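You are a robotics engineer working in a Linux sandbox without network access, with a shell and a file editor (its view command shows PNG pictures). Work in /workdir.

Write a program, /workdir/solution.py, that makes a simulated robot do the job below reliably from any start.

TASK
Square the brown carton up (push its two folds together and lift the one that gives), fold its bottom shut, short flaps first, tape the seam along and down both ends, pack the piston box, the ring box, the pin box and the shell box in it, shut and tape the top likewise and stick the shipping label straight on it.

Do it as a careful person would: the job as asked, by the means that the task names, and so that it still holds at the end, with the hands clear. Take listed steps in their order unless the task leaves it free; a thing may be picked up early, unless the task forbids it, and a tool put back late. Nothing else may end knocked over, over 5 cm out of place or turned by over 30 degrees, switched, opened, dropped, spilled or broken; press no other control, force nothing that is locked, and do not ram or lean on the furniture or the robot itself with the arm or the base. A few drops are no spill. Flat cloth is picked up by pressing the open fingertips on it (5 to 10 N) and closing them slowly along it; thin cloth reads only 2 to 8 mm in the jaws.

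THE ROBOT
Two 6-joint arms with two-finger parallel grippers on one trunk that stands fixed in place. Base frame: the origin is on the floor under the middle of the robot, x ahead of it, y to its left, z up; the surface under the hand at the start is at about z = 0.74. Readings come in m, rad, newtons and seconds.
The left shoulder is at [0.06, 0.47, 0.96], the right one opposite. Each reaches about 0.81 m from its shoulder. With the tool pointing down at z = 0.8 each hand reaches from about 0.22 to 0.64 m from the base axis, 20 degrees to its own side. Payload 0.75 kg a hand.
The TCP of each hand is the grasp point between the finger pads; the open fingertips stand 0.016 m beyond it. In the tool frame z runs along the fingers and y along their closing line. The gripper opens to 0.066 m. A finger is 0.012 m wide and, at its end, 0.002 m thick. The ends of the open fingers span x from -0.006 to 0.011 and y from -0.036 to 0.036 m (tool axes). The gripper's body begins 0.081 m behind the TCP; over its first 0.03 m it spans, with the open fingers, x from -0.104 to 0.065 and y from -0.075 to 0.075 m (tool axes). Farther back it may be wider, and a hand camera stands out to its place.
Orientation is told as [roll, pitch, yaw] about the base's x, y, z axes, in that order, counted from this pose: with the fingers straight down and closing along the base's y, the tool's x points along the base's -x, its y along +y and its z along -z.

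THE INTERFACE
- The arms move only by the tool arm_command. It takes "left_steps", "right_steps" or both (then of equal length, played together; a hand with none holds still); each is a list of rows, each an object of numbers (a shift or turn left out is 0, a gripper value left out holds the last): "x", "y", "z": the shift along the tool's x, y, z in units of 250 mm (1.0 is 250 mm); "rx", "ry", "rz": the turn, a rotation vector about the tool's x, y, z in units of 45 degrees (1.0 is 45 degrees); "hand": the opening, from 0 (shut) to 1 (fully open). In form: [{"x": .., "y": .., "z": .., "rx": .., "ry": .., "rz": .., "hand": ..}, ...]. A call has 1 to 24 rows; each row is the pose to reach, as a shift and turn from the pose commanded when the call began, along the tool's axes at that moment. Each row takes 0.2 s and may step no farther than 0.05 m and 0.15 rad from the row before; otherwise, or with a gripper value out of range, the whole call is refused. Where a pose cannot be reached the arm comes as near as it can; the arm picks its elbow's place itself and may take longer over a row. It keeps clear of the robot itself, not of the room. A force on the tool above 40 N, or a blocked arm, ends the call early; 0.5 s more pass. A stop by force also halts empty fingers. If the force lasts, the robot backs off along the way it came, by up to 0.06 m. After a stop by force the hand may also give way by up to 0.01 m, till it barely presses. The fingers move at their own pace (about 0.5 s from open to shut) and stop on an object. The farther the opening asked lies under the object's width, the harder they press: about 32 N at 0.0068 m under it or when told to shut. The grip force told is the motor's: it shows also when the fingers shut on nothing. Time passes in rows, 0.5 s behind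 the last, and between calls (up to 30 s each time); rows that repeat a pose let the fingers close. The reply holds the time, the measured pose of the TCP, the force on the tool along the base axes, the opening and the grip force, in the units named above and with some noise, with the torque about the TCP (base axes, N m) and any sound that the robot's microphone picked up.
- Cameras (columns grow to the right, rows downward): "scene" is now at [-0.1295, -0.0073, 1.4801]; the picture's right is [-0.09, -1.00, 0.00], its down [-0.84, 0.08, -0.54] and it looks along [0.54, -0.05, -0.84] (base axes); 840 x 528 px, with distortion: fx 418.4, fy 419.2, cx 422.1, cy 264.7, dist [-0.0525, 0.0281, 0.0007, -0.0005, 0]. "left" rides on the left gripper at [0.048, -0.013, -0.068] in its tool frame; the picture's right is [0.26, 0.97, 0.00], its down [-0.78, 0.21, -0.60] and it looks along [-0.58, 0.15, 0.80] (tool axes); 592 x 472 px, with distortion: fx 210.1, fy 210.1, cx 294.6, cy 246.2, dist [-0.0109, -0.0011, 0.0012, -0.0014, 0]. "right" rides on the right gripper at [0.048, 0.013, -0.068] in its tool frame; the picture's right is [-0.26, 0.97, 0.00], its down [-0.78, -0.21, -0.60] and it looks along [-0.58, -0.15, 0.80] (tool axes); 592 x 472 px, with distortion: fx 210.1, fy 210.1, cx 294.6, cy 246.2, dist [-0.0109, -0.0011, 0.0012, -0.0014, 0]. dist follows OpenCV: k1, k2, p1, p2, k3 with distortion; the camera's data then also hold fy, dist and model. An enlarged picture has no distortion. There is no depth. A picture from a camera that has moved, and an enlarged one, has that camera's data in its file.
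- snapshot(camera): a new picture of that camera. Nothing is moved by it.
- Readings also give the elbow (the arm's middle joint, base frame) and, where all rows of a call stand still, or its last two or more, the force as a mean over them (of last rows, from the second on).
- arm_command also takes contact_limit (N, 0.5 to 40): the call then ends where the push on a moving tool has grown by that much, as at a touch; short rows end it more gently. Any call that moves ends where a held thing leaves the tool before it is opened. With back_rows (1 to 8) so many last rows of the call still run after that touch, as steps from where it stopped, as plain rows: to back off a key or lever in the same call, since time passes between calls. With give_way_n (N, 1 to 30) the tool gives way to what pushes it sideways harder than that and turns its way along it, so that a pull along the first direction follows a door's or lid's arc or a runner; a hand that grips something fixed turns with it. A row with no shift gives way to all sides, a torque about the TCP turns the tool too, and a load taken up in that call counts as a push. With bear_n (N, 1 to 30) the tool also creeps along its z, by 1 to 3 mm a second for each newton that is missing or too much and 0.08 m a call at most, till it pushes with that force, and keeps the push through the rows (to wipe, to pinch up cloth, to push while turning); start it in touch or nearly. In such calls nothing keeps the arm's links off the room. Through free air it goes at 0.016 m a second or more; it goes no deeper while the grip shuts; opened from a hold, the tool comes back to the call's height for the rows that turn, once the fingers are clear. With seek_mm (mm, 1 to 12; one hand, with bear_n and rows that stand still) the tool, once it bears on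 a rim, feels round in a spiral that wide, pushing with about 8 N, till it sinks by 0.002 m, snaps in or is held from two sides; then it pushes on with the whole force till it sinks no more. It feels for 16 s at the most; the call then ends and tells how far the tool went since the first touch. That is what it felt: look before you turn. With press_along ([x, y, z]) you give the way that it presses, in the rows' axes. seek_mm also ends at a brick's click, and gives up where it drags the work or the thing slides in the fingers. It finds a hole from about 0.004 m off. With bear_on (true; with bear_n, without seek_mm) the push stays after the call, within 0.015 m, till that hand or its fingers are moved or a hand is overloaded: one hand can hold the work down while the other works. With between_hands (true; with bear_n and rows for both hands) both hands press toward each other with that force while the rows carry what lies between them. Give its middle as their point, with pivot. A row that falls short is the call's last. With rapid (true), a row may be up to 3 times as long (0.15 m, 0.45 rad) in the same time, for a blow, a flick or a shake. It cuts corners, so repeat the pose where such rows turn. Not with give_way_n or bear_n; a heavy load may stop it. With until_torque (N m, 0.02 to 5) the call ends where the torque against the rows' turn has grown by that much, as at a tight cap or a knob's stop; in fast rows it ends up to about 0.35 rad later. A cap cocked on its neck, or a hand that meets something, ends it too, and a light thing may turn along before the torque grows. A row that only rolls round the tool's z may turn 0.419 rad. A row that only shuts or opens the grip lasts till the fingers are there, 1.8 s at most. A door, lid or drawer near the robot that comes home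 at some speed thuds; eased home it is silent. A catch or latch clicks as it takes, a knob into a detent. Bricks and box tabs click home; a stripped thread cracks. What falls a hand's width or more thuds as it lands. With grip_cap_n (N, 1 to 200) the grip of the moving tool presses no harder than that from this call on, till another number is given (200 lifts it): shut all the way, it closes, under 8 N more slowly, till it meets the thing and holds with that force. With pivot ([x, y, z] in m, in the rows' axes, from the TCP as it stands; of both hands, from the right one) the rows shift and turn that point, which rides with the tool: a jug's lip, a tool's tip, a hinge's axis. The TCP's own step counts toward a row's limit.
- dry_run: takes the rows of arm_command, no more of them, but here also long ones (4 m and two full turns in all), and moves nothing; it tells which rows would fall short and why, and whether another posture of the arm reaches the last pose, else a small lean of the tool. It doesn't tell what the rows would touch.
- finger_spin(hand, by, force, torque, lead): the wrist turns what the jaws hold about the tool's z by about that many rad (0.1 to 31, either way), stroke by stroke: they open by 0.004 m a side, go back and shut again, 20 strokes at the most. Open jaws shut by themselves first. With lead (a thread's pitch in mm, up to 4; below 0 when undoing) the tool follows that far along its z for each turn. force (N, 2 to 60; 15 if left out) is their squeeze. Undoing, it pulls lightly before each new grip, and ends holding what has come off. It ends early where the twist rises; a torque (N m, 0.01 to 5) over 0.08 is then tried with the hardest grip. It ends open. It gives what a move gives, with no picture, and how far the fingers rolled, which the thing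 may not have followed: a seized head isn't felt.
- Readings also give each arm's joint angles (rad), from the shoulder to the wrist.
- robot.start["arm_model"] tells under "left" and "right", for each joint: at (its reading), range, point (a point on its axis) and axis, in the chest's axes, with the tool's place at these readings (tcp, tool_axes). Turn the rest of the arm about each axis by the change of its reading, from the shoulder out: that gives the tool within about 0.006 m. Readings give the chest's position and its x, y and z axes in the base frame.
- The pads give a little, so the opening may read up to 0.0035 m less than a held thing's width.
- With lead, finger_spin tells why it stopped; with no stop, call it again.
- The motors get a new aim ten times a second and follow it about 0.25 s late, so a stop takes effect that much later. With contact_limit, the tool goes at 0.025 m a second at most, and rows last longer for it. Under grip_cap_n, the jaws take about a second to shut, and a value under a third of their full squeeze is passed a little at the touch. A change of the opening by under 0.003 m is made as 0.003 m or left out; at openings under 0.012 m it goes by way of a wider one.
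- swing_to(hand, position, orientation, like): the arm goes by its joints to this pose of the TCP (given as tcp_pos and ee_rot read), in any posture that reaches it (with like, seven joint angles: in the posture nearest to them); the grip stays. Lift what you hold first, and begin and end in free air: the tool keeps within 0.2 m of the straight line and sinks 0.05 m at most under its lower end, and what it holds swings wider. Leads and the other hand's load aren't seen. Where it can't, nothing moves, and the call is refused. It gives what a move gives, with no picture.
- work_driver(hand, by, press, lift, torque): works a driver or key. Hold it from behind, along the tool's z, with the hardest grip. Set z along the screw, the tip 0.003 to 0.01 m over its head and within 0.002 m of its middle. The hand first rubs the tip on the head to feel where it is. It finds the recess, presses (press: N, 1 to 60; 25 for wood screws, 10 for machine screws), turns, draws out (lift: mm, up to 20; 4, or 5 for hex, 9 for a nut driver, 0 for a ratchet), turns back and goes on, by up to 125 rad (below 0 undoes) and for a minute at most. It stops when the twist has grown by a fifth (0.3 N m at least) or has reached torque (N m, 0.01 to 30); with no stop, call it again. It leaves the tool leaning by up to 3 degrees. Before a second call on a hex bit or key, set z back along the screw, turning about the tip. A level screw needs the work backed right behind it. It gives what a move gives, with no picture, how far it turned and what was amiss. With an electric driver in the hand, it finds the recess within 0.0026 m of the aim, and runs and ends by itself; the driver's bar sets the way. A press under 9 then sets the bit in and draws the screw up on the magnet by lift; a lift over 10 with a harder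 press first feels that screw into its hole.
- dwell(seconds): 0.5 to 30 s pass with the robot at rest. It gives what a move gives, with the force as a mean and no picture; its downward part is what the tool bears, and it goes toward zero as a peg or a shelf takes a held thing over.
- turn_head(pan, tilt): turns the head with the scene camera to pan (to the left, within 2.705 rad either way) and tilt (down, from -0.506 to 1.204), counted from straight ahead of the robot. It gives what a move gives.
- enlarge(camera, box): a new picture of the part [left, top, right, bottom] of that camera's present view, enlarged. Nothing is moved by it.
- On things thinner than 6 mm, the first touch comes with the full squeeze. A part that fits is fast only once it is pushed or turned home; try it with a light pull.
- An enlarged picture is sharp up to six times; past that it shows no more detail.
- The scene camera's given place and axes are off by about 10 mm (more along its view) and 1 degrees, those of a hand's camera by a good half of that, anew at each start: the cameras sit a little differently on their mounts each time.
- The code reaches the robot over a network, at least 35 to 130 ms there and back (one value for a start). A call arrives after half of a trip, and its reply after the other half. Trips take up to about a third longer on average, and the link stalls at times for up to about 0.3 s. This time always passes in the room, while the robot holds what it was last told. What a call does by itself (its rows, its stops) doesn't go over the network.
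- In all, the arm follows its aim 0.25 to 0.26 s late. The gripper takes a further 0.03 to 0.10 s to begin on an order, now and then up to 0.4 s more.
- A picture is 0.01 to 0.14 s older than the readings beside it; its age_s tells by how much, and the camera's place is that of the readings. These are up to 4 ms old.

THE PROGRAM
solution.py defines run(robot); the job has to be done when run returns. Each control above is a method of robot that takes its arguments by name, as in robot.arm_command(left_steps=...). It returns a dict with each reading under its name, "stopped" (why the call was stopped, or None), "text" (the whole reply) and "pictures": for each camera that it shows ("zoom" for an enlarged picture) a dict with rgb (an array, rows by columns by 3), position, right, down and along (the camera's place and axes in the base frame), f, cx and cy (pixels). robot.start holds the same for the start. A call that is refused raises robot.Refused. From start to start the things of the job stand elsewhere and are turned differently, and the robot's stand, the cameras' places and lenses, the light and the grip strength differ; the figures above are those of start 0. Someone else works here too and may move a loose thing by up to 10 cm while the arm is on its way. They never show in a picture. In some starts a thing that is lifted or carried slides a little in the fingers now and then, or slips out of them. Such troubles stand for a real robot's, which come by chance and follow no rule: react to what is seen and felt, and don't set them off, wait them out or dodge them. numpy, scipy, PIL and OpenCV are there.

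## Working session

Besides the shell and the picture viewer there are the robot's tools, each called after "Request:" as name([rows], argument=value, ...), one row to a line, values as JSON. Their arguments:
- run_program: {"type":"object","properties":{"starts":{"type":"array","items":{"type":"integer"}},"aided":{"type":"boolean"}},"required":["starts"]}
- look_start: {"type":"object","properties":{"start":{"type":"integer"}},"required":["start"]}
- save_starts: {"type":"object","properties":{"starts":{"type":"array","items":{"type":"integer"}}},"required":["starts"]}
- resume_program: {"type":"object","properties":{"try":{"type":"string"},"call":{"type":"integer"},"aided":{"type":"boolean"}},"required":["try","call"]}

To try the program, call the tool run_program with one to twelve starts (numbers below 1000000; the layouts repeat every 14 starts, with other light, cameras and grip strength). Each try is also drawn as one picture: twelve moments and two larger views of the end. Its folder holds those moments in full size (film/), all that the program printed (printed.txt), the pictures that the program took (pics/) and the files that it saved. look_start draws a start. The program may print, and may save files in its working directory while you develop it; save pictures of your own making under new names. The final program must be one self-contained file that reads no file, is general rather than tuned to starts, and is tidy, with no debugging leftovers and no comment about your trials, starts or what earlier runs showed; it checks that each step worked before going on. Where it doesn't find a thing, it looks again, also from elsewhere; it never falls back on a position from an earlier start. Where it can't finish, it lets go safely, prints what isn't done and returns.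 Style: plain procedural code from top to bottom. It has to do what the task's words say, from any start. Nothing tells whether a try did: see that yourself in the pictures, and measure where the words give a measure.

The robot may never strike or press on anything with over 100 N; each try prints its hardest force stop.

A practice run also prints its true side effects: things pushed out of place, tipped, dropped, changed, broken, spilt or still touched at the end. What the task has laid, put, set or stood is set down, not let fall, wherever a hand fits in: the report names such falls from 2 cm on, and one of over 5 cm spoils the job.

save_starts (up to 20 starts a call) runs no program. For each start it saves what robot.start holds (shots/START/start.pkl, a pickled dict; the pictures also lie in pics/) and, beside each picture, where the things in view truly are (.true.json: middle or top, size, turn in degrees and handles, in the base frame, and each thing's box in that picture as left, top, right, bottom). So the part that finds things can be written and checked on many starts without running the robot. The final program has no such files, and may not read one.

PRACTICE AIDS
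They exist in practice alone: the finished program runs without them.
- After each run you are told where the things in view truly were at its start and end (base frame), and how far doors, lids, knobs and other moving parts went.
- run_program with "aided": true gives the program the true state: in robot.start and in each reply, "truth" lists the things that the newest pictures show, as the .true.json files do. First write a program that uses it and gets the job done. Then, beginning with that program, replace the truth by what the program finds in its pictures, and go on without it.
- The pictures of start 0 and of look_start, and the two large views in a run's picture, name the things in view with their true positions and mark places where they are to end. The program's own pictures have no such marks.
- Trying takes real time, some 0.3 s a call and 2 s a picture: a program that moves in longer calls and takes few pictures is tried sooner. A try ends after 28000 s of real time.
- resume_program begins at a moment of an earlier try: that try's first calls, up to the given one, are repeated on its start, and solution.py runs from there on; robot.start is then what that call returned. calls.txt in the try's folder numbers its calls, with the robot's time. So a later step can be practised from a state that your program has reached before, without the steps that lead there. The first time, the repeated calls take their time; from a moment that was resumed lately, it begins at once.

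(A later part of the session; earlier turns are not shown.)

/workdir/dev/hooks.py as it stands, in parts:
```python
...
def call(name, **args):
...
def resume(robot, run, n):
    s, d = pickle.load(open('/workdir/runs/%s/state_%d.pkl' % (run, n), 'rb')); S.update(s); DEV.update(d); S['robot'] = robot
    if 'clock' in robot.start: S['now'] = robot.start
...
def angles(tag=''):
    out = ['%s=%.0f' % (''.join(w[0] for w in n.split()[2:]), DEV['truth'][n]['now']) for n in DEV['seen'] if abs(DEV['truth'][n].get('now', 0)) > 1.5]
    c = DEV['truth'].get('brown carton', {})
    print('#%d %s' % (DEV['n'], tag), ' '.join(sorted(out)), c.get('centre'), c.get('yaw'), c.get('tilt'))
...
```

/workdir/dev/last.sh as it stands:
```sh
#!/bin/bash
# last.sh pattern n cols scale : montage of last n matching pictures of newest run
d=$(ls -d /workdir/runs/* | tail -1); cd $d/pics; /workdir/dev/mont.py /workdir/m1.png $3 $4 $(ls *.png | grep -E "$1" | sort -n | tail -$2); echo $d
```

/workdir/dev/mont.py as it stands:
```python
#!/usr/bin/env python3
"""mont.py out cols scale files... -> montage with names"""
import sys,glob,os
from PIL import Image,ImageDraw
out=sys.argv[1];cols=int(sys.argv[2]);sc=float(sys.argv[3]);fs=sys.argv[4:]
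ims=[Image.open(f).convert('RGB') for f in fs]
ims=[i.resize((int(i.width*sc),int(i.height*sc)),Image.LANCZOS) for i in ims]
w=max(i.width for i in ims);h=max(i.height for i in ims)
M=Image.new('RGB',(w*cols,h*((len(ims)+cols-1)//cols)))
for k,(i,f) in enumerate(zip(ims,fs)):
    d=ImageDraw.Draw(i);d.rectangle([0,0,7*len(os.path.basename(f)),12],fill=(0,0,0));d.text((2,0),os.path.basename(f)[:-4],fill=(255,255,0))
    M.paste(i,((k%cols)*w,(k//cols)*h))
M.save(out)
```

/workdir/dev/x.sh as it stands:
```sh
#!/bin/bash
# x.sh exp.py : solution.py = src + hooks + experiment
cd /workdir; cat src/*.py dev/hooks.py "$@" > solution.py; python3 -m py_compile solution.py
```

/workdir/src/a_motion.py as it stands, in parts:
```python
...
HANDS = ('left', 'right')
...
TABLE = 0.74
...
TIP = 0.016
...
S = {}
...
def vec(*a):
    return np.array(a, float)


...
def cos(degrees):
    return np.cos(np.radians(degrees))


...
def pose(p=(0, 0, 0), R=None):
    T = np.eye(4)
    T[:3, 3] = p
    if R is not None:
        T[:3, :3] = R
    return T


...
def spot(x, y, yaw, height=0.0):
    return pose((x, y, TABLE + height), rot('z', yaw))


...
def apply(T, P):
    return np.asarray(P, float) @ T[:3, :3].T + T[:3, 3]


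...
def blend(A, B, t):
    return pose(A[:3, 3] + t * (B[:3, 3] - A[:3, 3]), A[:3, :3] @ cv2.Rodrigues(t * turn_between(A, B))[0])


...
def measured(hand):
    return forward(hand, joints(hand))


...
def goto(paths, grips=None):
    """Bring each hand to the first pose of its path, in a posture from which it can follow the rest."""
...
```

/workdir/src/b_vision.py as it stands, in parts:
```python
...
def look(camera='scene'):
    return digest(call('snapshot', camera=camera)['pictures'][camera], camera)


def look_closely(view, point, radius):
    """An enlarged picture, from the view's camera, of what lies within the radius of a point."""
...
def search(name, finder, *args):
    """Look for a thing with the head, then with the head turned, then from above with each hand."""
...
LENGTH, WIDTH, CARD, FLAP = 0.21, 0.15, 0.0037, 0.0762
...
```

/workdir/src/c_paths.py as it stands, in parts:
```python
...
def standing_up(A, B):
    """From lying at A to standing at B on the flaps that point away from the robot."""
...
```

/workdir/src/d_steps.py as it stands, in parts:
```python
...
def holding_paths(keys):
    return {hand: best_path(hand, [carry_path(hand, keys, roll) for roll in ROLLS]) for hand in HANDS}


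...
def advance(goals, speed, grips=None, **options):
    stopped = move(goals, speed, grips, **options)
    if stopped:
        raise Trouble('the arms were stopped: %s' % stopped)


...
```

Request:
resume_program(try="038_start6", call=184, aided=true)

```text
start 6: the program ran to its end; ended at 337 s after 28 calls; force stops 0; side effects: none; picture: runs/039_start6/film.png
truly, at the start (base frame, m): brown carton middle [0.415, 0.035, 0.742], turned -90.0 degrees; piston box middle [0.56, 0.275, 0.766], turned -33.0 degrees; brown carton inside top [0.37, 0.035, 0.818], turned -90.0 degrees; ring box middle [0.335, 0.339, 0.75], turned -177.0 degrees; pin box middle [0.611, 0.187, 0.752], turned -18.0 degrees; shell box middle [0.448, 0.37, 0.754], turned -120.0 degrees; shipping label middle [0.615, -0.31, 0.815], turned -90.0 degrees; brown carton back bottom flap middle [0.326, -0.115, 0.751], turned to 0.0 degrees (shut 90.0, open 0.0); brown carton back wall middle [0.415, -0.115, 0.751], turned to 178.0 degrees (shut 90.0, open 0.0); brown carton front bottom flap middle [0.326, 0.035, 0.742], turned to 0.0 degrees (shut 90.0, open 0.0); brown carton left bottom flap middle [0.33, 0.065, 0.748], turned to 0.0 degrees (shut 90.0, open 0.0); brown carton left wall middle [0.415, 0.065, 0.748], turned to 2.0 degrees (shut 90.0, open 0.0); brown carton back top flap middle [0.504, -0.115, 0.751], turned to 0.0 degrees (shut 90.0, open 0.0); brown carton front top flap middle [0.504, 0.035, 0.742], turned to 0.0 degrees (shut 90.0, open 0.0); brown carton left top flap middle [0.5, 0.065, 0.748], turned to 0.0 degrees (shut 90.0, open 0.0); label feeder middle [0.641, -0.31, 0.777], turned -90.0 degrees
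truly, at the end (base frame, m): brown carton middle [0.359, 0.018, 0.866], turned -60.0 degrees; piston box middle [0.56, 0.275, 0.766], turned -33.0 degrees; brown carton inside top [0.425, 0.056, 0.911], turned -60.0 degrees; ring box middle [0.366, 0.398, 0.75], turned 32.0 degrees; pin box middle [0.611, 0.187, 0.752], turned -18.0 degrees; shell box middle [0.469, 0.404, 0.754], turned 36.0 degrees; shipping label middle [0.615, -0.31, 0.815], turned -90.0 degrees; brown carton left wall middle [0.382, 0.12, 0.866], turned to 66.0 degrees (shut 90.0, open 0.0); brown carton left top flap middle [0.382, 0.12, 0.782], turned to -0.1 degrees (shut 90.0, open 0.0); brown carton left bottom flap middle [0.382, 0.12, 0.951], turned to 0.0 degrees (shut 90.0, open 0.0); brown carton right wall middle [0.488, -0.066, 0.866], turned to 66.0 degrees (shut 90.0, open 0.0); brown carton right top flap middle [0.487, -0.066, 0.782], turned to 0.4 degrees (shut 90.0, open 0.0); brown carton right bottom flap middle [0.487, -0.066, 0.951], turned to 0.1 degrees (shut 90.0, open 0.0); brown carton front top flap middle [0.359, 0.018, 0.778], turned to 1.0 degrees (shut 90.0, open 0.0); brown carton front bottom flap middle [0.359, 0.018, 0.955], turned to 0.7 degrees (shut 90.0, open 0.0); brown carton back wall middle [0.511, 0.036, 0.866], turned to 114.0 degrees (shut 90.0, open 0.0)
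truly, parts that move: brown carton back bottom flap turns from 90 (shut) to 0 (open) degrees: 0 at the start, 0 to 0 on the way, 0 at the end; brown carton back wall turns from 90 (shut) to 0 (open) degrees: 178 at the start, 45 to 178 on the way, 114 at the end; brown carton front bottom flap turns from 90 (shut) to 0 (open) degrees: 0 at the start, 0 to 0.7 on the way, 0.7 at the end; brown carton left bottom flap turns from 90 (shut) to 0 (open) degrees: 0 at the start, 0 to 0 on the way, 0 at the end; brown carton left wall turns from 90 (shut) to 0 (open) degrees: 2 at the start, 2 to 135 on the way, 66 at the end; brown carton back top flap turns from 90 (shut) to 0 (open) degrees: 0 at the start, 0 to 0 on the way, 0 at the end; brown carton front top flap turns from 90 (shut) to 0 (open) degrees: 0 at the start, 0 to 1 on the way, 1 at the end; brown carton left top flap turns from 90 (shut) to 0 (open) degrees: 0 at the start, -0.1 to 0 on the way, -0.1 at the end
#190 [array([418, 198,  79]), array([409, -81,  79])][0, -1] bw=96 lw=84 rw=84 [0.415, 0.068, 0.742] -91.0 0
#192 [array([416, 162,  79]), array([411, -49,  77])][4, -5] bw=119 lw=61 rw=61 [0.415, 0.079, 0.762] -90.0 10
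#194 [array([412, 157, 106]), array([408, -52, 101])][3, -1] bw=121 lw=59 rw=59 [0.399, 0.078, 0.788] -86.0 17
#196 [array([408, 153, 129]), array([404, -54, 128])][2, -2] bw=121 lw=59 rw=59 [0.384, 0.074, 0.816] -82.0 30
#198 [array([405, 148, 147]), array([401, -56, 147])][2, 0] bw=123 lw=57 rw=57 [0.37, 0.074, 0.837] -77.0 46
#200 [array([402, 143, 157]), array([399, -62, 158])][1, 0] bw=120 lw=60 rw=60 [0.354, 0.065, 0.851] -76.0 61
#202 [array([396, 138, 163]), array([396, -64, 165])][0, 1] bw=119 lw=61 rw=61 [0.346, 0.056, 0.86] -73.0 71
#204 [array([392, 133, 165]), array([392, -68, 166])][1, 0] bw=115 lw=65 rw=65 [0.36, 0.031, 0.866] -61.0 90
#206 [array([389, 128, 161]), array([388, -71, 164])][0, 0] bw=115 lw=65 rw=65 [0.359, 0.025, 0.866] -61.0 90
#208 [array([385, 124, 154]), array([384, -76, 154])][0, 1] bw=114 lw=66 rw=66 [0.359, 0.022, 0.866] -60.0 90
#210 [array([381, 120, 142]), array([382, -81, 141])][1, 0] bw=114 lw=66 rw=66 [0.359, 0.018, 0.866] -60.0 90
#212 [array([378, 121, 127]), array([380, -82, 125])][1, -2] bw=114 lw=66 rw=66 [0.359, 0.018, 0.866] -60.0 90
```

```bash
cd /workdir && dev/last.sh zoom 12 4 0.45
```

```text
/workdir/runs/039_start6
```

View /workdir/m1.png

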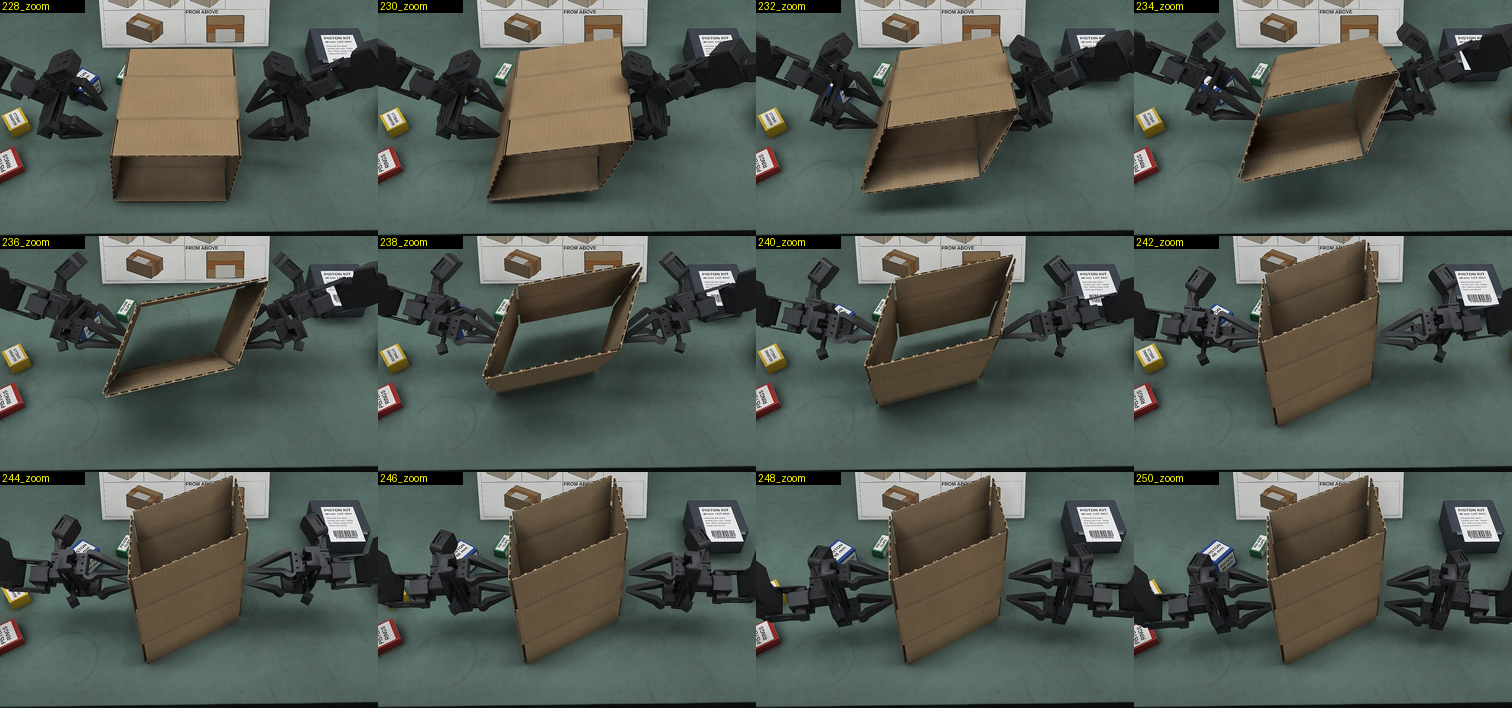

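```bash
cd /workdir && cat > dev/e1.py <<'E'
def run(robot):
    resume(robot,'038_start6',184)
    x, y, yaw, shear = search('opened carton', find_lying)
    A = spot(x, y, yaw) @ pose((WIDTH / 2 * cos(shear), 0, 0))
    keys=standing_up(A, S['packing']); paths = holding_paths(keys)
    goto(paths, dict.fromkeys(HANDS, 0.06)); v=look()
    def rep(t):
        look_closely(v,vec(.41,.05,.83),.17); angles(t+str([np.round((apply(measured(h),(0.004,0,TIP))-(0,0,TABLE))*1000).astype(int) for h in HANDS])+str([np.round(S['now'][h+'_wrist_force']).astype(int) for h in HANDS]))
    advance({hand: paths[hand][1] for hand in HANDS}, 0.1)
    for gap in (0.006,0.002,0,-0.002,-0.004,-0.006,-0.009):
        advance({h: blend(paths[h][1],paths[h][2],(0.028-gap)/0.037) for h in HANDS},0.03); rep('%.3f'%gap)
    call('dwell',seconds=2); rep('dwell')
E
dev/x.sh dev/e1.py
```

```text
(no output)
```

Request:
resume_program(try="038_start6", call=184, aided=true)

```text
start 6: the program ran to its end; ended at 331 s after 21 calls; force stops 0; side effects: pk carton right is still touched; pk carton left is still touched; picture: runs/040_start6/film.png
truly, at the start (base frame, m): brown carton middle [0.415, 0.035, 0.742], turned -90.0 degrees; piston box middle [0.56, 0.275, 0.766], turned -33.0 degrees; brown carton inside top [0.37, 0.035, 0.818], turned -90.0 degrees; ring box middle [0.335, 0.339, 0.75], turned -177.0 degrees; pin box middle [0.611, 0.187, 0.752], turned -18.0 degrees; shell box middle [0.448, 0.37, 0.754], turned -120.0 degrees; shipping label middle [0.615, -0.31, 0.815], turned -90.0 degrees; brown carton back bottom flap middle [0.326, -0.115, 0.751], turned to 0.0 degrees (shut 90.0, open 0.0); brown carton back wall middle [0.415, -0.115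, 0.751], turned to 178.0 degrees (shut 90.0, open 0.0); brown carton front bottom flap middle [0.326, 0.035, 0.742], turned to 0.0 degrees (shut 90.0, open 0.0); brown carton left bottom flap middle [0.33, 0.065, 0.748], turned to 0.0 degrees (shut 90.0, open 0.0); brown carton left wall middle [0.415, 0.065, 0.748], turned to 2.0 degrees (shut 90.0, open 0.0); brown carton back top flap middle [0.504, -0.115, 0.751], turned to 0.0 degrees (shut 90.0, open 0.0); brown carton front top flap middle [0.504, 0.035, 0.742], turned to 0.0 degrees (shut 90.0, open 0.0); brown carton left top flap middle [0.5, 0.065, 0.748], turned to 0.0 degrees (shut 90.0, open 0.0); label feeder middle [0.641, -0.31, 0.777], turned -90.0 degrees
truly, at the end (base frame, m): brown carton middle [0.414, 0.078, 0.763], turned -90.0 degrees; piston box middle [0.56, 0.275, 0.766], turned -33.0 degrees; ring box middle [0.366, 0.398, 0.75], turned 32.0 degrees; pin box middle [0.611, 0.187, 0.752], turned -18.0 degrees; shell box middle [0.469, 0.404, 0.754], turned 36.0 degrees; shipping label middle [0.615, -0.31, 0.815], turned -90.0 degrees; brown carton left wall middle [0.416, 0.159, 0.817], turned to 60.2 degrees (shut 90.0, open 0.0); brown carton right wall middle [0.415, -0.051, 0.855], turned to 60.2 degrees (shut 90.0, open 0.0); brown carton left bottom flap middle [0.331, 0.159, 0.819], turned to 0.0 degrees (shut 90.0, open 0.0); brown carton left top flap middle [0.501, 0.158, 0.815], turned to -0.1 degrees (shut 90.0, open 0.0); brown carton right top flap middle [0.5, -0.051, 0.853], turned to 0.4 degrees (shut 90.0, open 0.0); brown carton right bottom flap middle [0.33, -0.05, 0.857], turned to 0.0 degrees (shut 90.0, open 0.0); brown carton back wall middle [0.417, 0.03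, 0.909], turned to 119.8 degrees (shut 90.0, open 0.0); brown carton front bottom flap middle [0.325, 0.078, 0.766], turned to 0.7 degrees (shut 90.0, open 0.0); brown carton back top flap middle [0.506, 0.03, 0.907], turned to 0.0 degrees (shut 90.0, open 0.0); brown carton back bottom flap middle [0.328, 0.031, 0.911], turned to 0.0 degrees (shut 90.0, open 0.0)
truly, parts that move: brown carton back bottom flap turns from 90 (shut) to 0 (open) degrees: 0 at the start, 0 to 0 on the way, 0 at the end; brown carton back wall turns from 90 (shut) to 0 (open) degrees: 178 at the start, 96.1 to 178 on the way, 119.8 at the end; brown carton front bottom flap turns from 90 (shut) to 0 (open) degrees: 0 at the start, 0 to 0.7 on the way, 0.7 at the end; brown carton left bottom flap turns from 90 (shut) to 0 (open) degrees: 0 at the start, 0 to 0 on the way, 0 at the end; brown carton left wall turns from 90 (shut) to 0 (open) degrees: 2 at the start, 2 to 83.9 on the way, 60.2 at the end; brown carton back top flap turns from 90 (shut) to 0 (open) degrees: 0 at the start, 0 to 0 on the way, 0 at the end; brown carton front top flap turns from 90 (shut) to 0 (open) degrees: 0 at the start, 0 to 0 on the way, 0 at the end; brown carton left top flap turns from 90 (shut) to 0 (open) degrees: 0 at the start, -0.1 to 0 on the way, -0.1 at the end
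#191 0.006[array([415, 176,  79]), array([410, -62,  79])][array([-4,  2,  1]), array([-4, -3,  2])] bw=96 lw=84 rw=84 [0.415, 0.068, 0.742] -91.0 0
#193 0.002[array([415, 172,  79]), array([411, -57,  80])][array([-4,  2,  2]), array([-4, -4,  0])] bw=96 lw=84 rw=84 [0.415, 0.068, 0.742] -91.0 0
#195 0.000[array([416, 170,  78]), array([412, -57,  78])][array([-4,  4,  3]), array([-4, -5,  2])] bw=97 lw=83 rw=83 [0.415, 0.068, 0.742] -91.0 0
#197 -0.002[array([416, 170,  78]), array([413, -57,  77])][array([-4,  5,  4]), array([-3, -7,  2])] bw=97 lw=83 rw=83 [0.416, 0.068, 0.742] -91.0 0
#199 -0.004[array([417, 170,  79]), array([413, -56,  76])][array([-6,  6,  3]), array([-5, -8,  1])] bw=97 lw=83 rw=83 [0.417, 0.068, 0.742] -91.0 0
#201 -0.006[array([415, 166,  78]), array([414, -53,  78])][array([-3,  4,  2]), array([-4, -6,  2])] bw=113 lw=67 rw=67 [0.414, 0.077, 0.756] -90.0 7
#203 -0.009[array([415, 162,  78]), array([414, -49,  78])][array([-3,  4,  2]), array([-5, -6,  2])] bw=118 lw=62 rw=62 [0.414, 0.078, 0.762] -90.0 10
#205 dwell[array([415, 162,  78]), array([414, -49,  78])][array([-2,  3,  2]), array([-3, -5,  1])] bw=120 lw=60 rw=60 [0.414, 0.078, 0.763] -90.0 11
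```

```bash
cd /workdir && dev/last.sh zoom 6 3 0.6
```

```text
/workdir/runs/040_start6
```

View /workdir/m1.png

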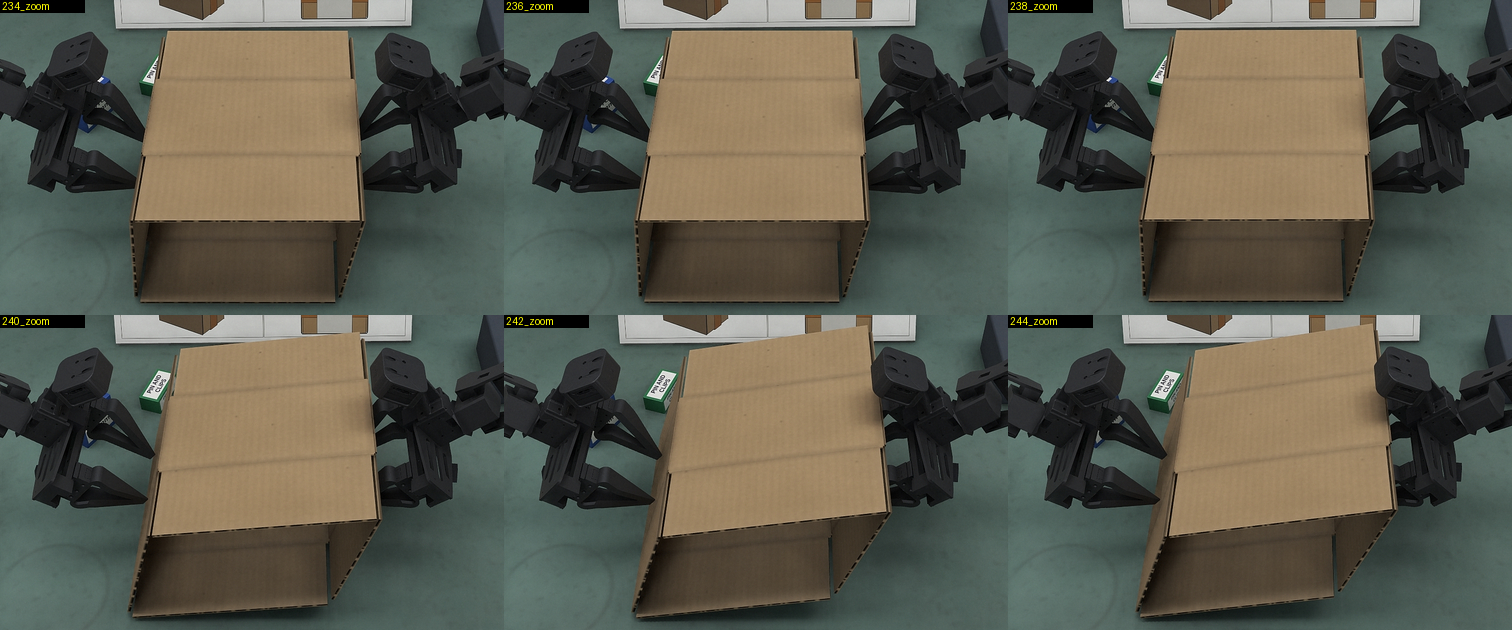

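```bash
cd /workdir; ls; wc -l src/*.py dev/*.py; cat src/a_motion.py
```

```text
__pycache__
dev
m1.png
m2.png
pics
runs
shots
solution.py
src
start0
   386 src/a_motion.py
   523 src/b_vision.py
   140 src/c_paths.py
   393 src/d_steps.py
    41 dev/cam.py
     1 dev/chk.py
   268 dev/core.py
    69 dev/devtools.py
    12 dev/e1.py
    19 dev/e2.py
    37 dev/errfit.py
    44 dev/fric.py
    19 dev/gunlog.py
    60 dev/h1.py
    36 dev/hooks.py
    32 dev/layouts.py
    12 dev/lg.py
    47 dev/mock.py
    13 dev/mont.py
    23 dev/off.py
    25 dev/plan.py
    39 dev/plan2.py
    30 dev/stiff.py
     8 dev/t1.py
    76 dev/v0.py
    42 dev/v1.py
     8 dev/v2.py
  2403 total
"""Erect, tape, pack, shut and label a carton with two soft arms."""
import itertools

import cv2
import numpy as np
from scipy.spatial.transform import Rotation

HANDS = ('left', 'right')
SIDE = {'left': -1.0, 'right': 1.0}
TABLE = 0.74
DOWN = np.diag([-1.0, 1.0, -1.0])
TIP = 0.016
OPEN = 0.066
UPPER_ARM, ARM_OFFSET, FOREARM, HAND_LENGTH = 0.3059, 0.1970, 0.3, 0.1998
JOINT_RANGE = np.array([[-3.05, 3.05], [-1.81, 1.22], [0.4, 3.1], [-3.05, 3.05], [-1.83, 2.19], [-3.05, 3.05]])
PARKED = np.array([0.35, -0.35, 1.6])
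# Degrees that each joint yields per newton metre, and degrees that friction holds it back.
OWN_SAG = np.array([0.0, 0.179, 0.07, 0.39, 0.162, 0.0])
LOAD_SAG = np.array([0.35, 0.25, 0.25, 0.7, 0.35, 3.0])
LINK_FLEX = np.array([0.0, 0.02, 0.0, 0.15, 0.15, 0.0])
JOINT_FRICTION = np.array([0.174, 0.31, 0.12, 0.2, 0.25, 0.18])
GEAR_FRICTION = np.array([0.0, 0.096, 0.068, 0.005, 0.036, 0.0])
NO_LOAD = (0.0, np.zeros(3))

S = {}


class Trouble(Exception):
    """A step that did not work."""


# ---------------------------------------------------------------- geometry

def vec(*a):
    return np.array(a, float)


def unit(v):
    return np.asarray(v, float) / np.linalg.norm(v)


def cos(degrees):
    return np.cos(np.radians(degrees))


def sin(degrees):
    return np.sin(np.radians(degrees))


def wrap(degrees, period=360):
    return (degrees + period / 2) % period - period / 2


def rot(axis, degrees):
    axis = np.eye(3)['xyz'.index(axis)] if isinstance(axis, str) else unit(axis)
    return cv2.Rodrigues(axis * np.radians(degrees))[0]


def pose(p=(0, 0, 0), R=None):
    T = np.eye(4)
    T[:3, 3] = p
    if R is not None:
        T[:3, :3] = R
    return T


def nudge(v):
    return pose(v[:3], cv2.Rodrigues(np.array(v[3:6], float))[0])


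def spot(x, y, yaw, height=0.0):
    return pose((x, y, TABLE + height), rot('z', yaw))


def heading(v):
    return np.degrees(np.arctan2(v[1], v[0]))


def inv(T):
    return pose(-T[:3, :3].T @ T[:3, 3], T[:3, :3].T)


def apply(T, P):
    return np.asarray(P, float) @ T[:3, :3].T + T[:3, 3]


def shifted(T, d):
    return pose(T[:3, 3] + d, T[:3, :3])


def raised(T, height):
    return shifted(T, (0, 0, height))


def turn_between(A, B):
    return Rotation.from_matrix(A[:3, :3].T @ B[:3, :3]).as_rotvec()


def blend(A, B, t):
    return pose(A[:3, 3] + t * (B[:3, 3] - A[:3, 3]), A[:3, :3] @ cv2.Rodrigues(t * turn_between(A, B))[0])


def axes(z, y=None, x=None):
    z = unit(z)
    y = unit(np.cross(z, np.cross(y, z) if x is None else x))
    return np.c_[np.cross(y, z), y, z]


def at_tip(p, R):
    return pose(np.asarray(p, float) - R[:, 2] * TIP, R)


# ---------------------------------------------------------------- the arms' model

def shoulder(hand):
    return vec(0.06, -0.47 * SIDE[hand], 0.96)


def forward(hand, q):
    s, d = SIDE[hand], np.degrees(q)
    turned = rot('z', s * d[0])
    elbow = shoulder(hand) + turned @ rot('y', d[1] + np.degrees(ARM_OFFSET))[:, 2] * UPPER_ARM
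    forearm = turned @ rot('y', d[1] + d[2])
    R = forearm @ rot('z', s * d[3]) @ rot('y', d[4]) @ rot('z', s * d[5])
    return pose(elbow + forearm[:, 2] * FOREARM + R[:, 2] * HAND_LENGTH, R)


def solve(hand, T, wrist):
    """Joint angles for a tool pose, with the wrist bent one way (1) or the other (-1); None if out of reach."""
    s = SIDE[hand]
    w = T[:3, 3] - T[:3, 2] * HAND_LENGTH - shoulder(hand)
    c = (w @ w - UPPER_ARM ** 2 - FOREARM ** 2) / (2 * UPPER_ARM * FOREARM)
    if abs(c) > 1:
        return None
    bend, turn = np.arccos(c), np.arctan2(w[1], w[0])
    upper = np.arctan2(np.hypot(w[0], w[1]), w[2]) - np.arctan2(FOREARM * np.sin(bend), UPPER_ARM + FOREARM * c)
    M = (rot('z', np.degrees(turn)) @ rot('y', np.degrees(upper + bend))).T @ T[:3, :3]
    return vec(s * turn, upper - ARM_OFFSET, bend + ARM_OFFSET, s * np.arctan2(wrist * M[1, 2], wrist * M[0, 2]),
               wrist * np.arccos(np.clip(M[2, 2], -1, 1)), s * np.arctan2(wrist * M[2, 1], -wrist * M[2, 0]))


def weight_torques(hand, q, load=NO_LOAD):
    """The torques on the joints from the arm's own weight and from its load."""
    def energy(q):
        T = forward(hand, q)
        own = 2.0 * UPPER_ARM * np.cos(q[1] + ARM_OFFSET) + 1.66 * FOREARM * np.cos(q[1] + q[2]) + 0.108 * T[2, 2]
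        return 9.81 * vec(own, load[0] * apply(T, load[1])[2])

    return ((np.array([energy(q + d) for d in 1e-4 * np.eye(6)]) - energy(q)) / 1e-4).T


def read_joints(hand):
    return np.delete(S['now'][hand + '_joint angles'], 2)


def joints(hand):
    """The true posture: the motors' readings with their offsets and the links' flex."""
    q = read_joints(hand)
    return q + S['offset'][hand] - np.radians(LINK_FLEX * weight_torques(hand, q, S['load'][hand]).sum(0))


def measured(hand):
    return forward(hand, joints(hand))


def lead(hand, q):
    """The pose to command so that the soft arm comes to the posture q, which becomes its aim."""
    S['way'][hand] = np.clip(S['way'][hand] + (q - S['q'][hand]) / 0.002, -1, 1)
    S['q'][hand], S['aim'][hand] = q, forward(hand, q)
    own, load = weight_torques(hand, q, S['load'][hand])
    friction = 0.9 * S['way'][hand] * (JOINT_FRICTION + GEAR_FRICTION * np.abs(own + load))
    lag = OWN_SAG * own + LOAD_SAG * load + LINK_FLEX * (own + load) + friction
    return forward(hand, q - S['offset'][hand] + np.radians(lag))


def pressing(hand, T, force, point):
    """The aim at which the soft arm, held at T by what it touches, pushes with this force at this point."""
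    q = solve(hand, T, np.sign(S['q'][hand][4]))
    if q is None:
        raise Trouble('the %s arm cannot reach' % hand)
    local = apply(inv(T), point)
    torque = np.array([(apply(forward(hand, q + d), local) - point) @ force for d in 1e-4 * np.eye(6)]) / 1e-4
    return forward(hand, q + np.radians(LOAD_SAG * torque))


def best_posture(hand, path):
    """The posture at the path's first pose from which all of it can be followed, and its room to the joint limits."""
    poses = path[:1]
    for A, B in zip(path, path[1:]):
        n = int(np.ceil(row_count(A, B, 0.2, 1.0)))
        poses += [blend(A, B, (k + 1) / n) for k in range(n)]
    best = (None, -9.0)
    for wrist in (np.sign(S['q'][hand][4]), -np.sign(S['q'][hand][4])):
        qs = [solve(hand, T, wrist) for T in poses]
        if any(q is None for q in qs):
            break
        qs = np.unwrap(qs, axis=0)
        room = min((qs - JOINT_RANGE[:, 0]).min(), (JOINT_RANGE[:, 1] - qs).min(),
                   0.9 - np.abs(np.diff(qs, axis=0)).max(initial=0))
        if room > best[1] and best[1] < 0.15:
            best = (qs[0], room)
    return best


def gripper_points(width):
    """Points on the outside of the fingers, the rail, the two cameras and the wrist, in tool axes."""
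    half = width / 2
    sections = [((-0.002, 0.009), half + 0.002, TIP), ((-0.011, 0.015), half + 0.012, -0.01),
                ((-0.018, 0.021), half + 0.02, -0.032), ((-0.027, 0.027), min(0.075, half + 0.03), -0.055),
                ((-0.025, 0.025), 0.075, -0.081), ((-0.025, 0.025), 0.04, -0.081), ((-0.025, 0.025), 0.075, -0.104),
                ((0.04, 0.064), 0.03, -0.068), ((0.04, 0.064), 0.03, -0.1), ((-0.104, -0.065), 0.025, -0.1),
                ((-0.112, -0.06), 0.025, -0.145), ((-0.035, 0.035), 0.035, -0.17), ((-0.035, 0.035), 0.04, -0.23)]
    return np.array([(x, s * y, z) for xs, y, z in sections for x in xs for s in (-1, 0, 1) if s or z < -0.06])


def distance_to(points, solid):
    """How far the nearest of these points is from a solid, which is a pose and three half sizes."""
    d = np.abs(apply(inv(solid[0]), points)) - solid[1]
    return (np.linalg.norm(np.maximum(d, 0), axis=1) + np.minimum(d.max(1), 0)).min()


def clearance(path, width, solids=()):
    """The least gap between the gripper on this path and the solids, the robot's platform and the table."""
    local = gripper_points(width)
    points = np.vstack([apply(T, local) for T in path])
    platform = (pose((-0.325, 0, 0.536)), vec(0.5, 1.0, 0.3))
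    body = points[np.tile(local[:, 2] < -0.02, len(path))]
    return min([body[:, 2].min() - TABLE] + [distance_to(points, solid) for solid in (platform, *solids)])


def margin(hand, path, width=OPEN, solids=()):
    """How comfortable a path is: 1 with ample room for the joints and the gripper, below 0 if it cannot be done."""
    gap = clearance(path, width, solids) / 0.015
    return gap if gap < 0 else min(1.0, gap, best_posture(hand, path)[1] / 0.15)


def rolled(path, degrees):
    return [T @ pose(R=rot('z', degrees)) for T in path]


def choose(options, score):
    """The first of the options that is comfortable, else the best that can be done at all."""
    best, best_score = None, 0.0
    for option in options:
        value = score(option)
        if value > best_score + 0.05:
            best, best_score = option, value
        if best_score > 0.95:
            break
    if best is None:
        raise Trouble('no free way for the arms')
    return best


# ---------------------------------------------------------------- moving

def call(name, **args):
    reply = getattr(S['robot'], name)(**args)
    if 'clock' in reply:
        S['now'] = reply
    S['heard'] += ' '.join(line for line in reply['text'].split('\n') if 'heard' in line)
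    return reply


def halted():
    """At the start and after a stop, the command of each arm is the pose that it reads."""
    for hand in HANDS:
        turn = Rotation.from_euler('xyz', S['now'][hand + '_ee_rot']).as_matrix()
        S['sent'][hand] = pose(S['now'][hand + '_tcp_pos'], turn @ DOWN)
        S['q'][hand], S['aim'][hand] = joints(hand), measured(hand)


def row_count(A, B, speed, turn):
    return max(np.linalg.norm(B[:3, 3] - A[:3, 3]) / speed, np.linalg.norm(turn_between(A, B)) / turn) / 0.2


def play(paths, grips=None, **options):
    """Lead the arms through rows of postures, 24 to a call. Returns why they stopped, or None."""
    rows = {hand: [] for hand in paths}
    last = {hand: S['sent'][hand] for hand in paths}
    for postures in zip(*paths.values()):
        to = {hand: lead(hand, q) for hand, q in zip(paths, postures)}
        n = max(1, int(np.ceil(max(row_count(last[hand], to[hand], 0.24, 0.72) for hand in paths))))
        for hand in paths:
            rows[hand] += [blend(last[hand], to[hand], (k + 1) / n) for k in range(n)]
        last = to
    for first in range(0, len(rows[hand]), 24):
        args = {hand + '_steps': [] for hand in paths}
        for hand in paths:
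            for T in rows[hand][first:first + 24]:
                d = inv(S['sent'][hand]) @ T
                values = np.r_[d[:3, 3] / 0.25, turn_between(np.eye(4), d) / (np.pi / 4)]
                row = dict(zip(('x', 'y', 'z', 'rx', 'ry', 'rz'), values.tolist()))
                if grips and hand in grips:
                    row['hand'] = float(np.clip(grips[hand] / OPEN, 0, 1))
                args[hand + '_steps'].append(row)
            S['sent'][hand] = T
        stopped = call('arm_command', **args, **options)['stopped']
        if stopped:
            halted()
            return stopped
    return None


def move(goals, speed=0.15, grips=None, turn=0.5, **options):
    """Straight moves through the given poses, all hands in step. Returns why they stopped, or None."""
    goals = {hand: goal if isinstance(goal, list) else [goal] for hand, goal in goals.items()}
    last = {hand: S['aim'][hand] for hand in goals}
    paths = {hand: [S['q'][hand]] for hand in goals}
    for i in range(max(len(goal) for goal in goals.values())):
        to = {hand: goal[min(i, len(goal) - 1)] for hand, goal in goals.items()}
        n = max(1, int(np.ceil(max(row_count(last[hand], to[hand], speed, turn) for hand in goals))))
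        for hand, path in paths.items():
            for k in range(n):
                q = solve(hand, blend(last[hand], to[hand], (k + 1) / n), np.sign(path[-1][4]))
                if q is None:
                    raise Trouble('the %s arm cannot reach' % hand)
                path.append(np.unwrap([path[-1], q], axis=0)[1])
        last = to
    return play({hand: path[1:] for hand, path in paths.items()}, grips, **options)


def swing(goals, speed=0.22, grips=None):
    """Move through the given postures along straight lines in joint space, all hands in step."""
    paths = {}
    for hand, postures in goals.items():
        path = [S['q'][hand]]
        for q in np.atleast_2d(postures):
            line = [forward(hand, between) for between in np.linspace(path[-1], q, 7)]
            n = sum(row_count(A, B, speed, 0.65) for A, B in zip(line, line[1:]))
            n = max(1, int(np.ceil(max(n, np.abs(q - path[-1]).max() / 0.16))))
            path += list(np.linspace(path[-1], q, n + 1)[1:])
        paths[hand] = path[1:]
    n = max(len(path) for path in paths.values())
    stopped = play({hand: path + path[-1:] * (n - len(path)) for hand, path in paths.items()}, grips)
    for hand in goals:
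        if not stopped and np.abs(joints(hand) - S['q'][hand]).max() > 0.15:
            anchor(hand)
    return stopped


def anchor(hand):
    """Tell the arm its aim and posture in absolute terms, since rows only count from the last command."""
    T = lead(hand, S['q'][hand])
    call('swing_to', hand=hand, position=T[:3, 3].tolist(), like=np.insert(S['q'][hand], 2, 0.0).tolist(),
         orientation=Rotation.from_matrix(T[:3, :3] @ DOWN).as_euler('xyz').tolist())
    S['sent'][hand] = T


def parking(q):
    return np.r_[PARKED, q[3:]]


def park(*hands):
    """Take the hands up and aside, out of the head camera's way."""
    away = [hand for hand in hands or HANDS if np.abs(S['q'][hand][:3] - PARKED).max() > 0.05]
    if away:
        swing({hand: parking(S['q'][hand]) for hand in away})


def route(hand, q):
    """Postures that lead to q: directly if the gripper keeps its height, else by way of the parking place."""
    now = S['q'][hand]
    points = gripper_points(OPEN)
    for postures in ([q], [parking(q), q], [parking(now), q]):
        line = np.vstack([np.linspace(a, b, 9) for a, b in zip([now] + postures, postures)])
        lows = [apply(forward(hand, between), points)[:, 2].min() for between in line]
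        if min(lows) > min(lows[0], lows[-1], TABLE + 0.28) - 0.01:
            return postures
    return [parking(now), parking(q), q]


def goto(paths, grips=None):
    """Bring each hand to the first pose of its path, in a posture from which it can follow the rest."""
    goals = {}
    for hand, path in paths.items():
        q, room = best_posture(hand, path)
        if room < 0:
            raise Trouble('the %s arm cannot reach' % hand)
        goals[hand] = route(hand, q)
    if swing(goals, grips=grips):
        raise Trouble('a hand met something on its way')


def grip(hand, width, **options):
    return play({hand: [S['q'][hand]] * 3}, {hand: width}, **options)
```

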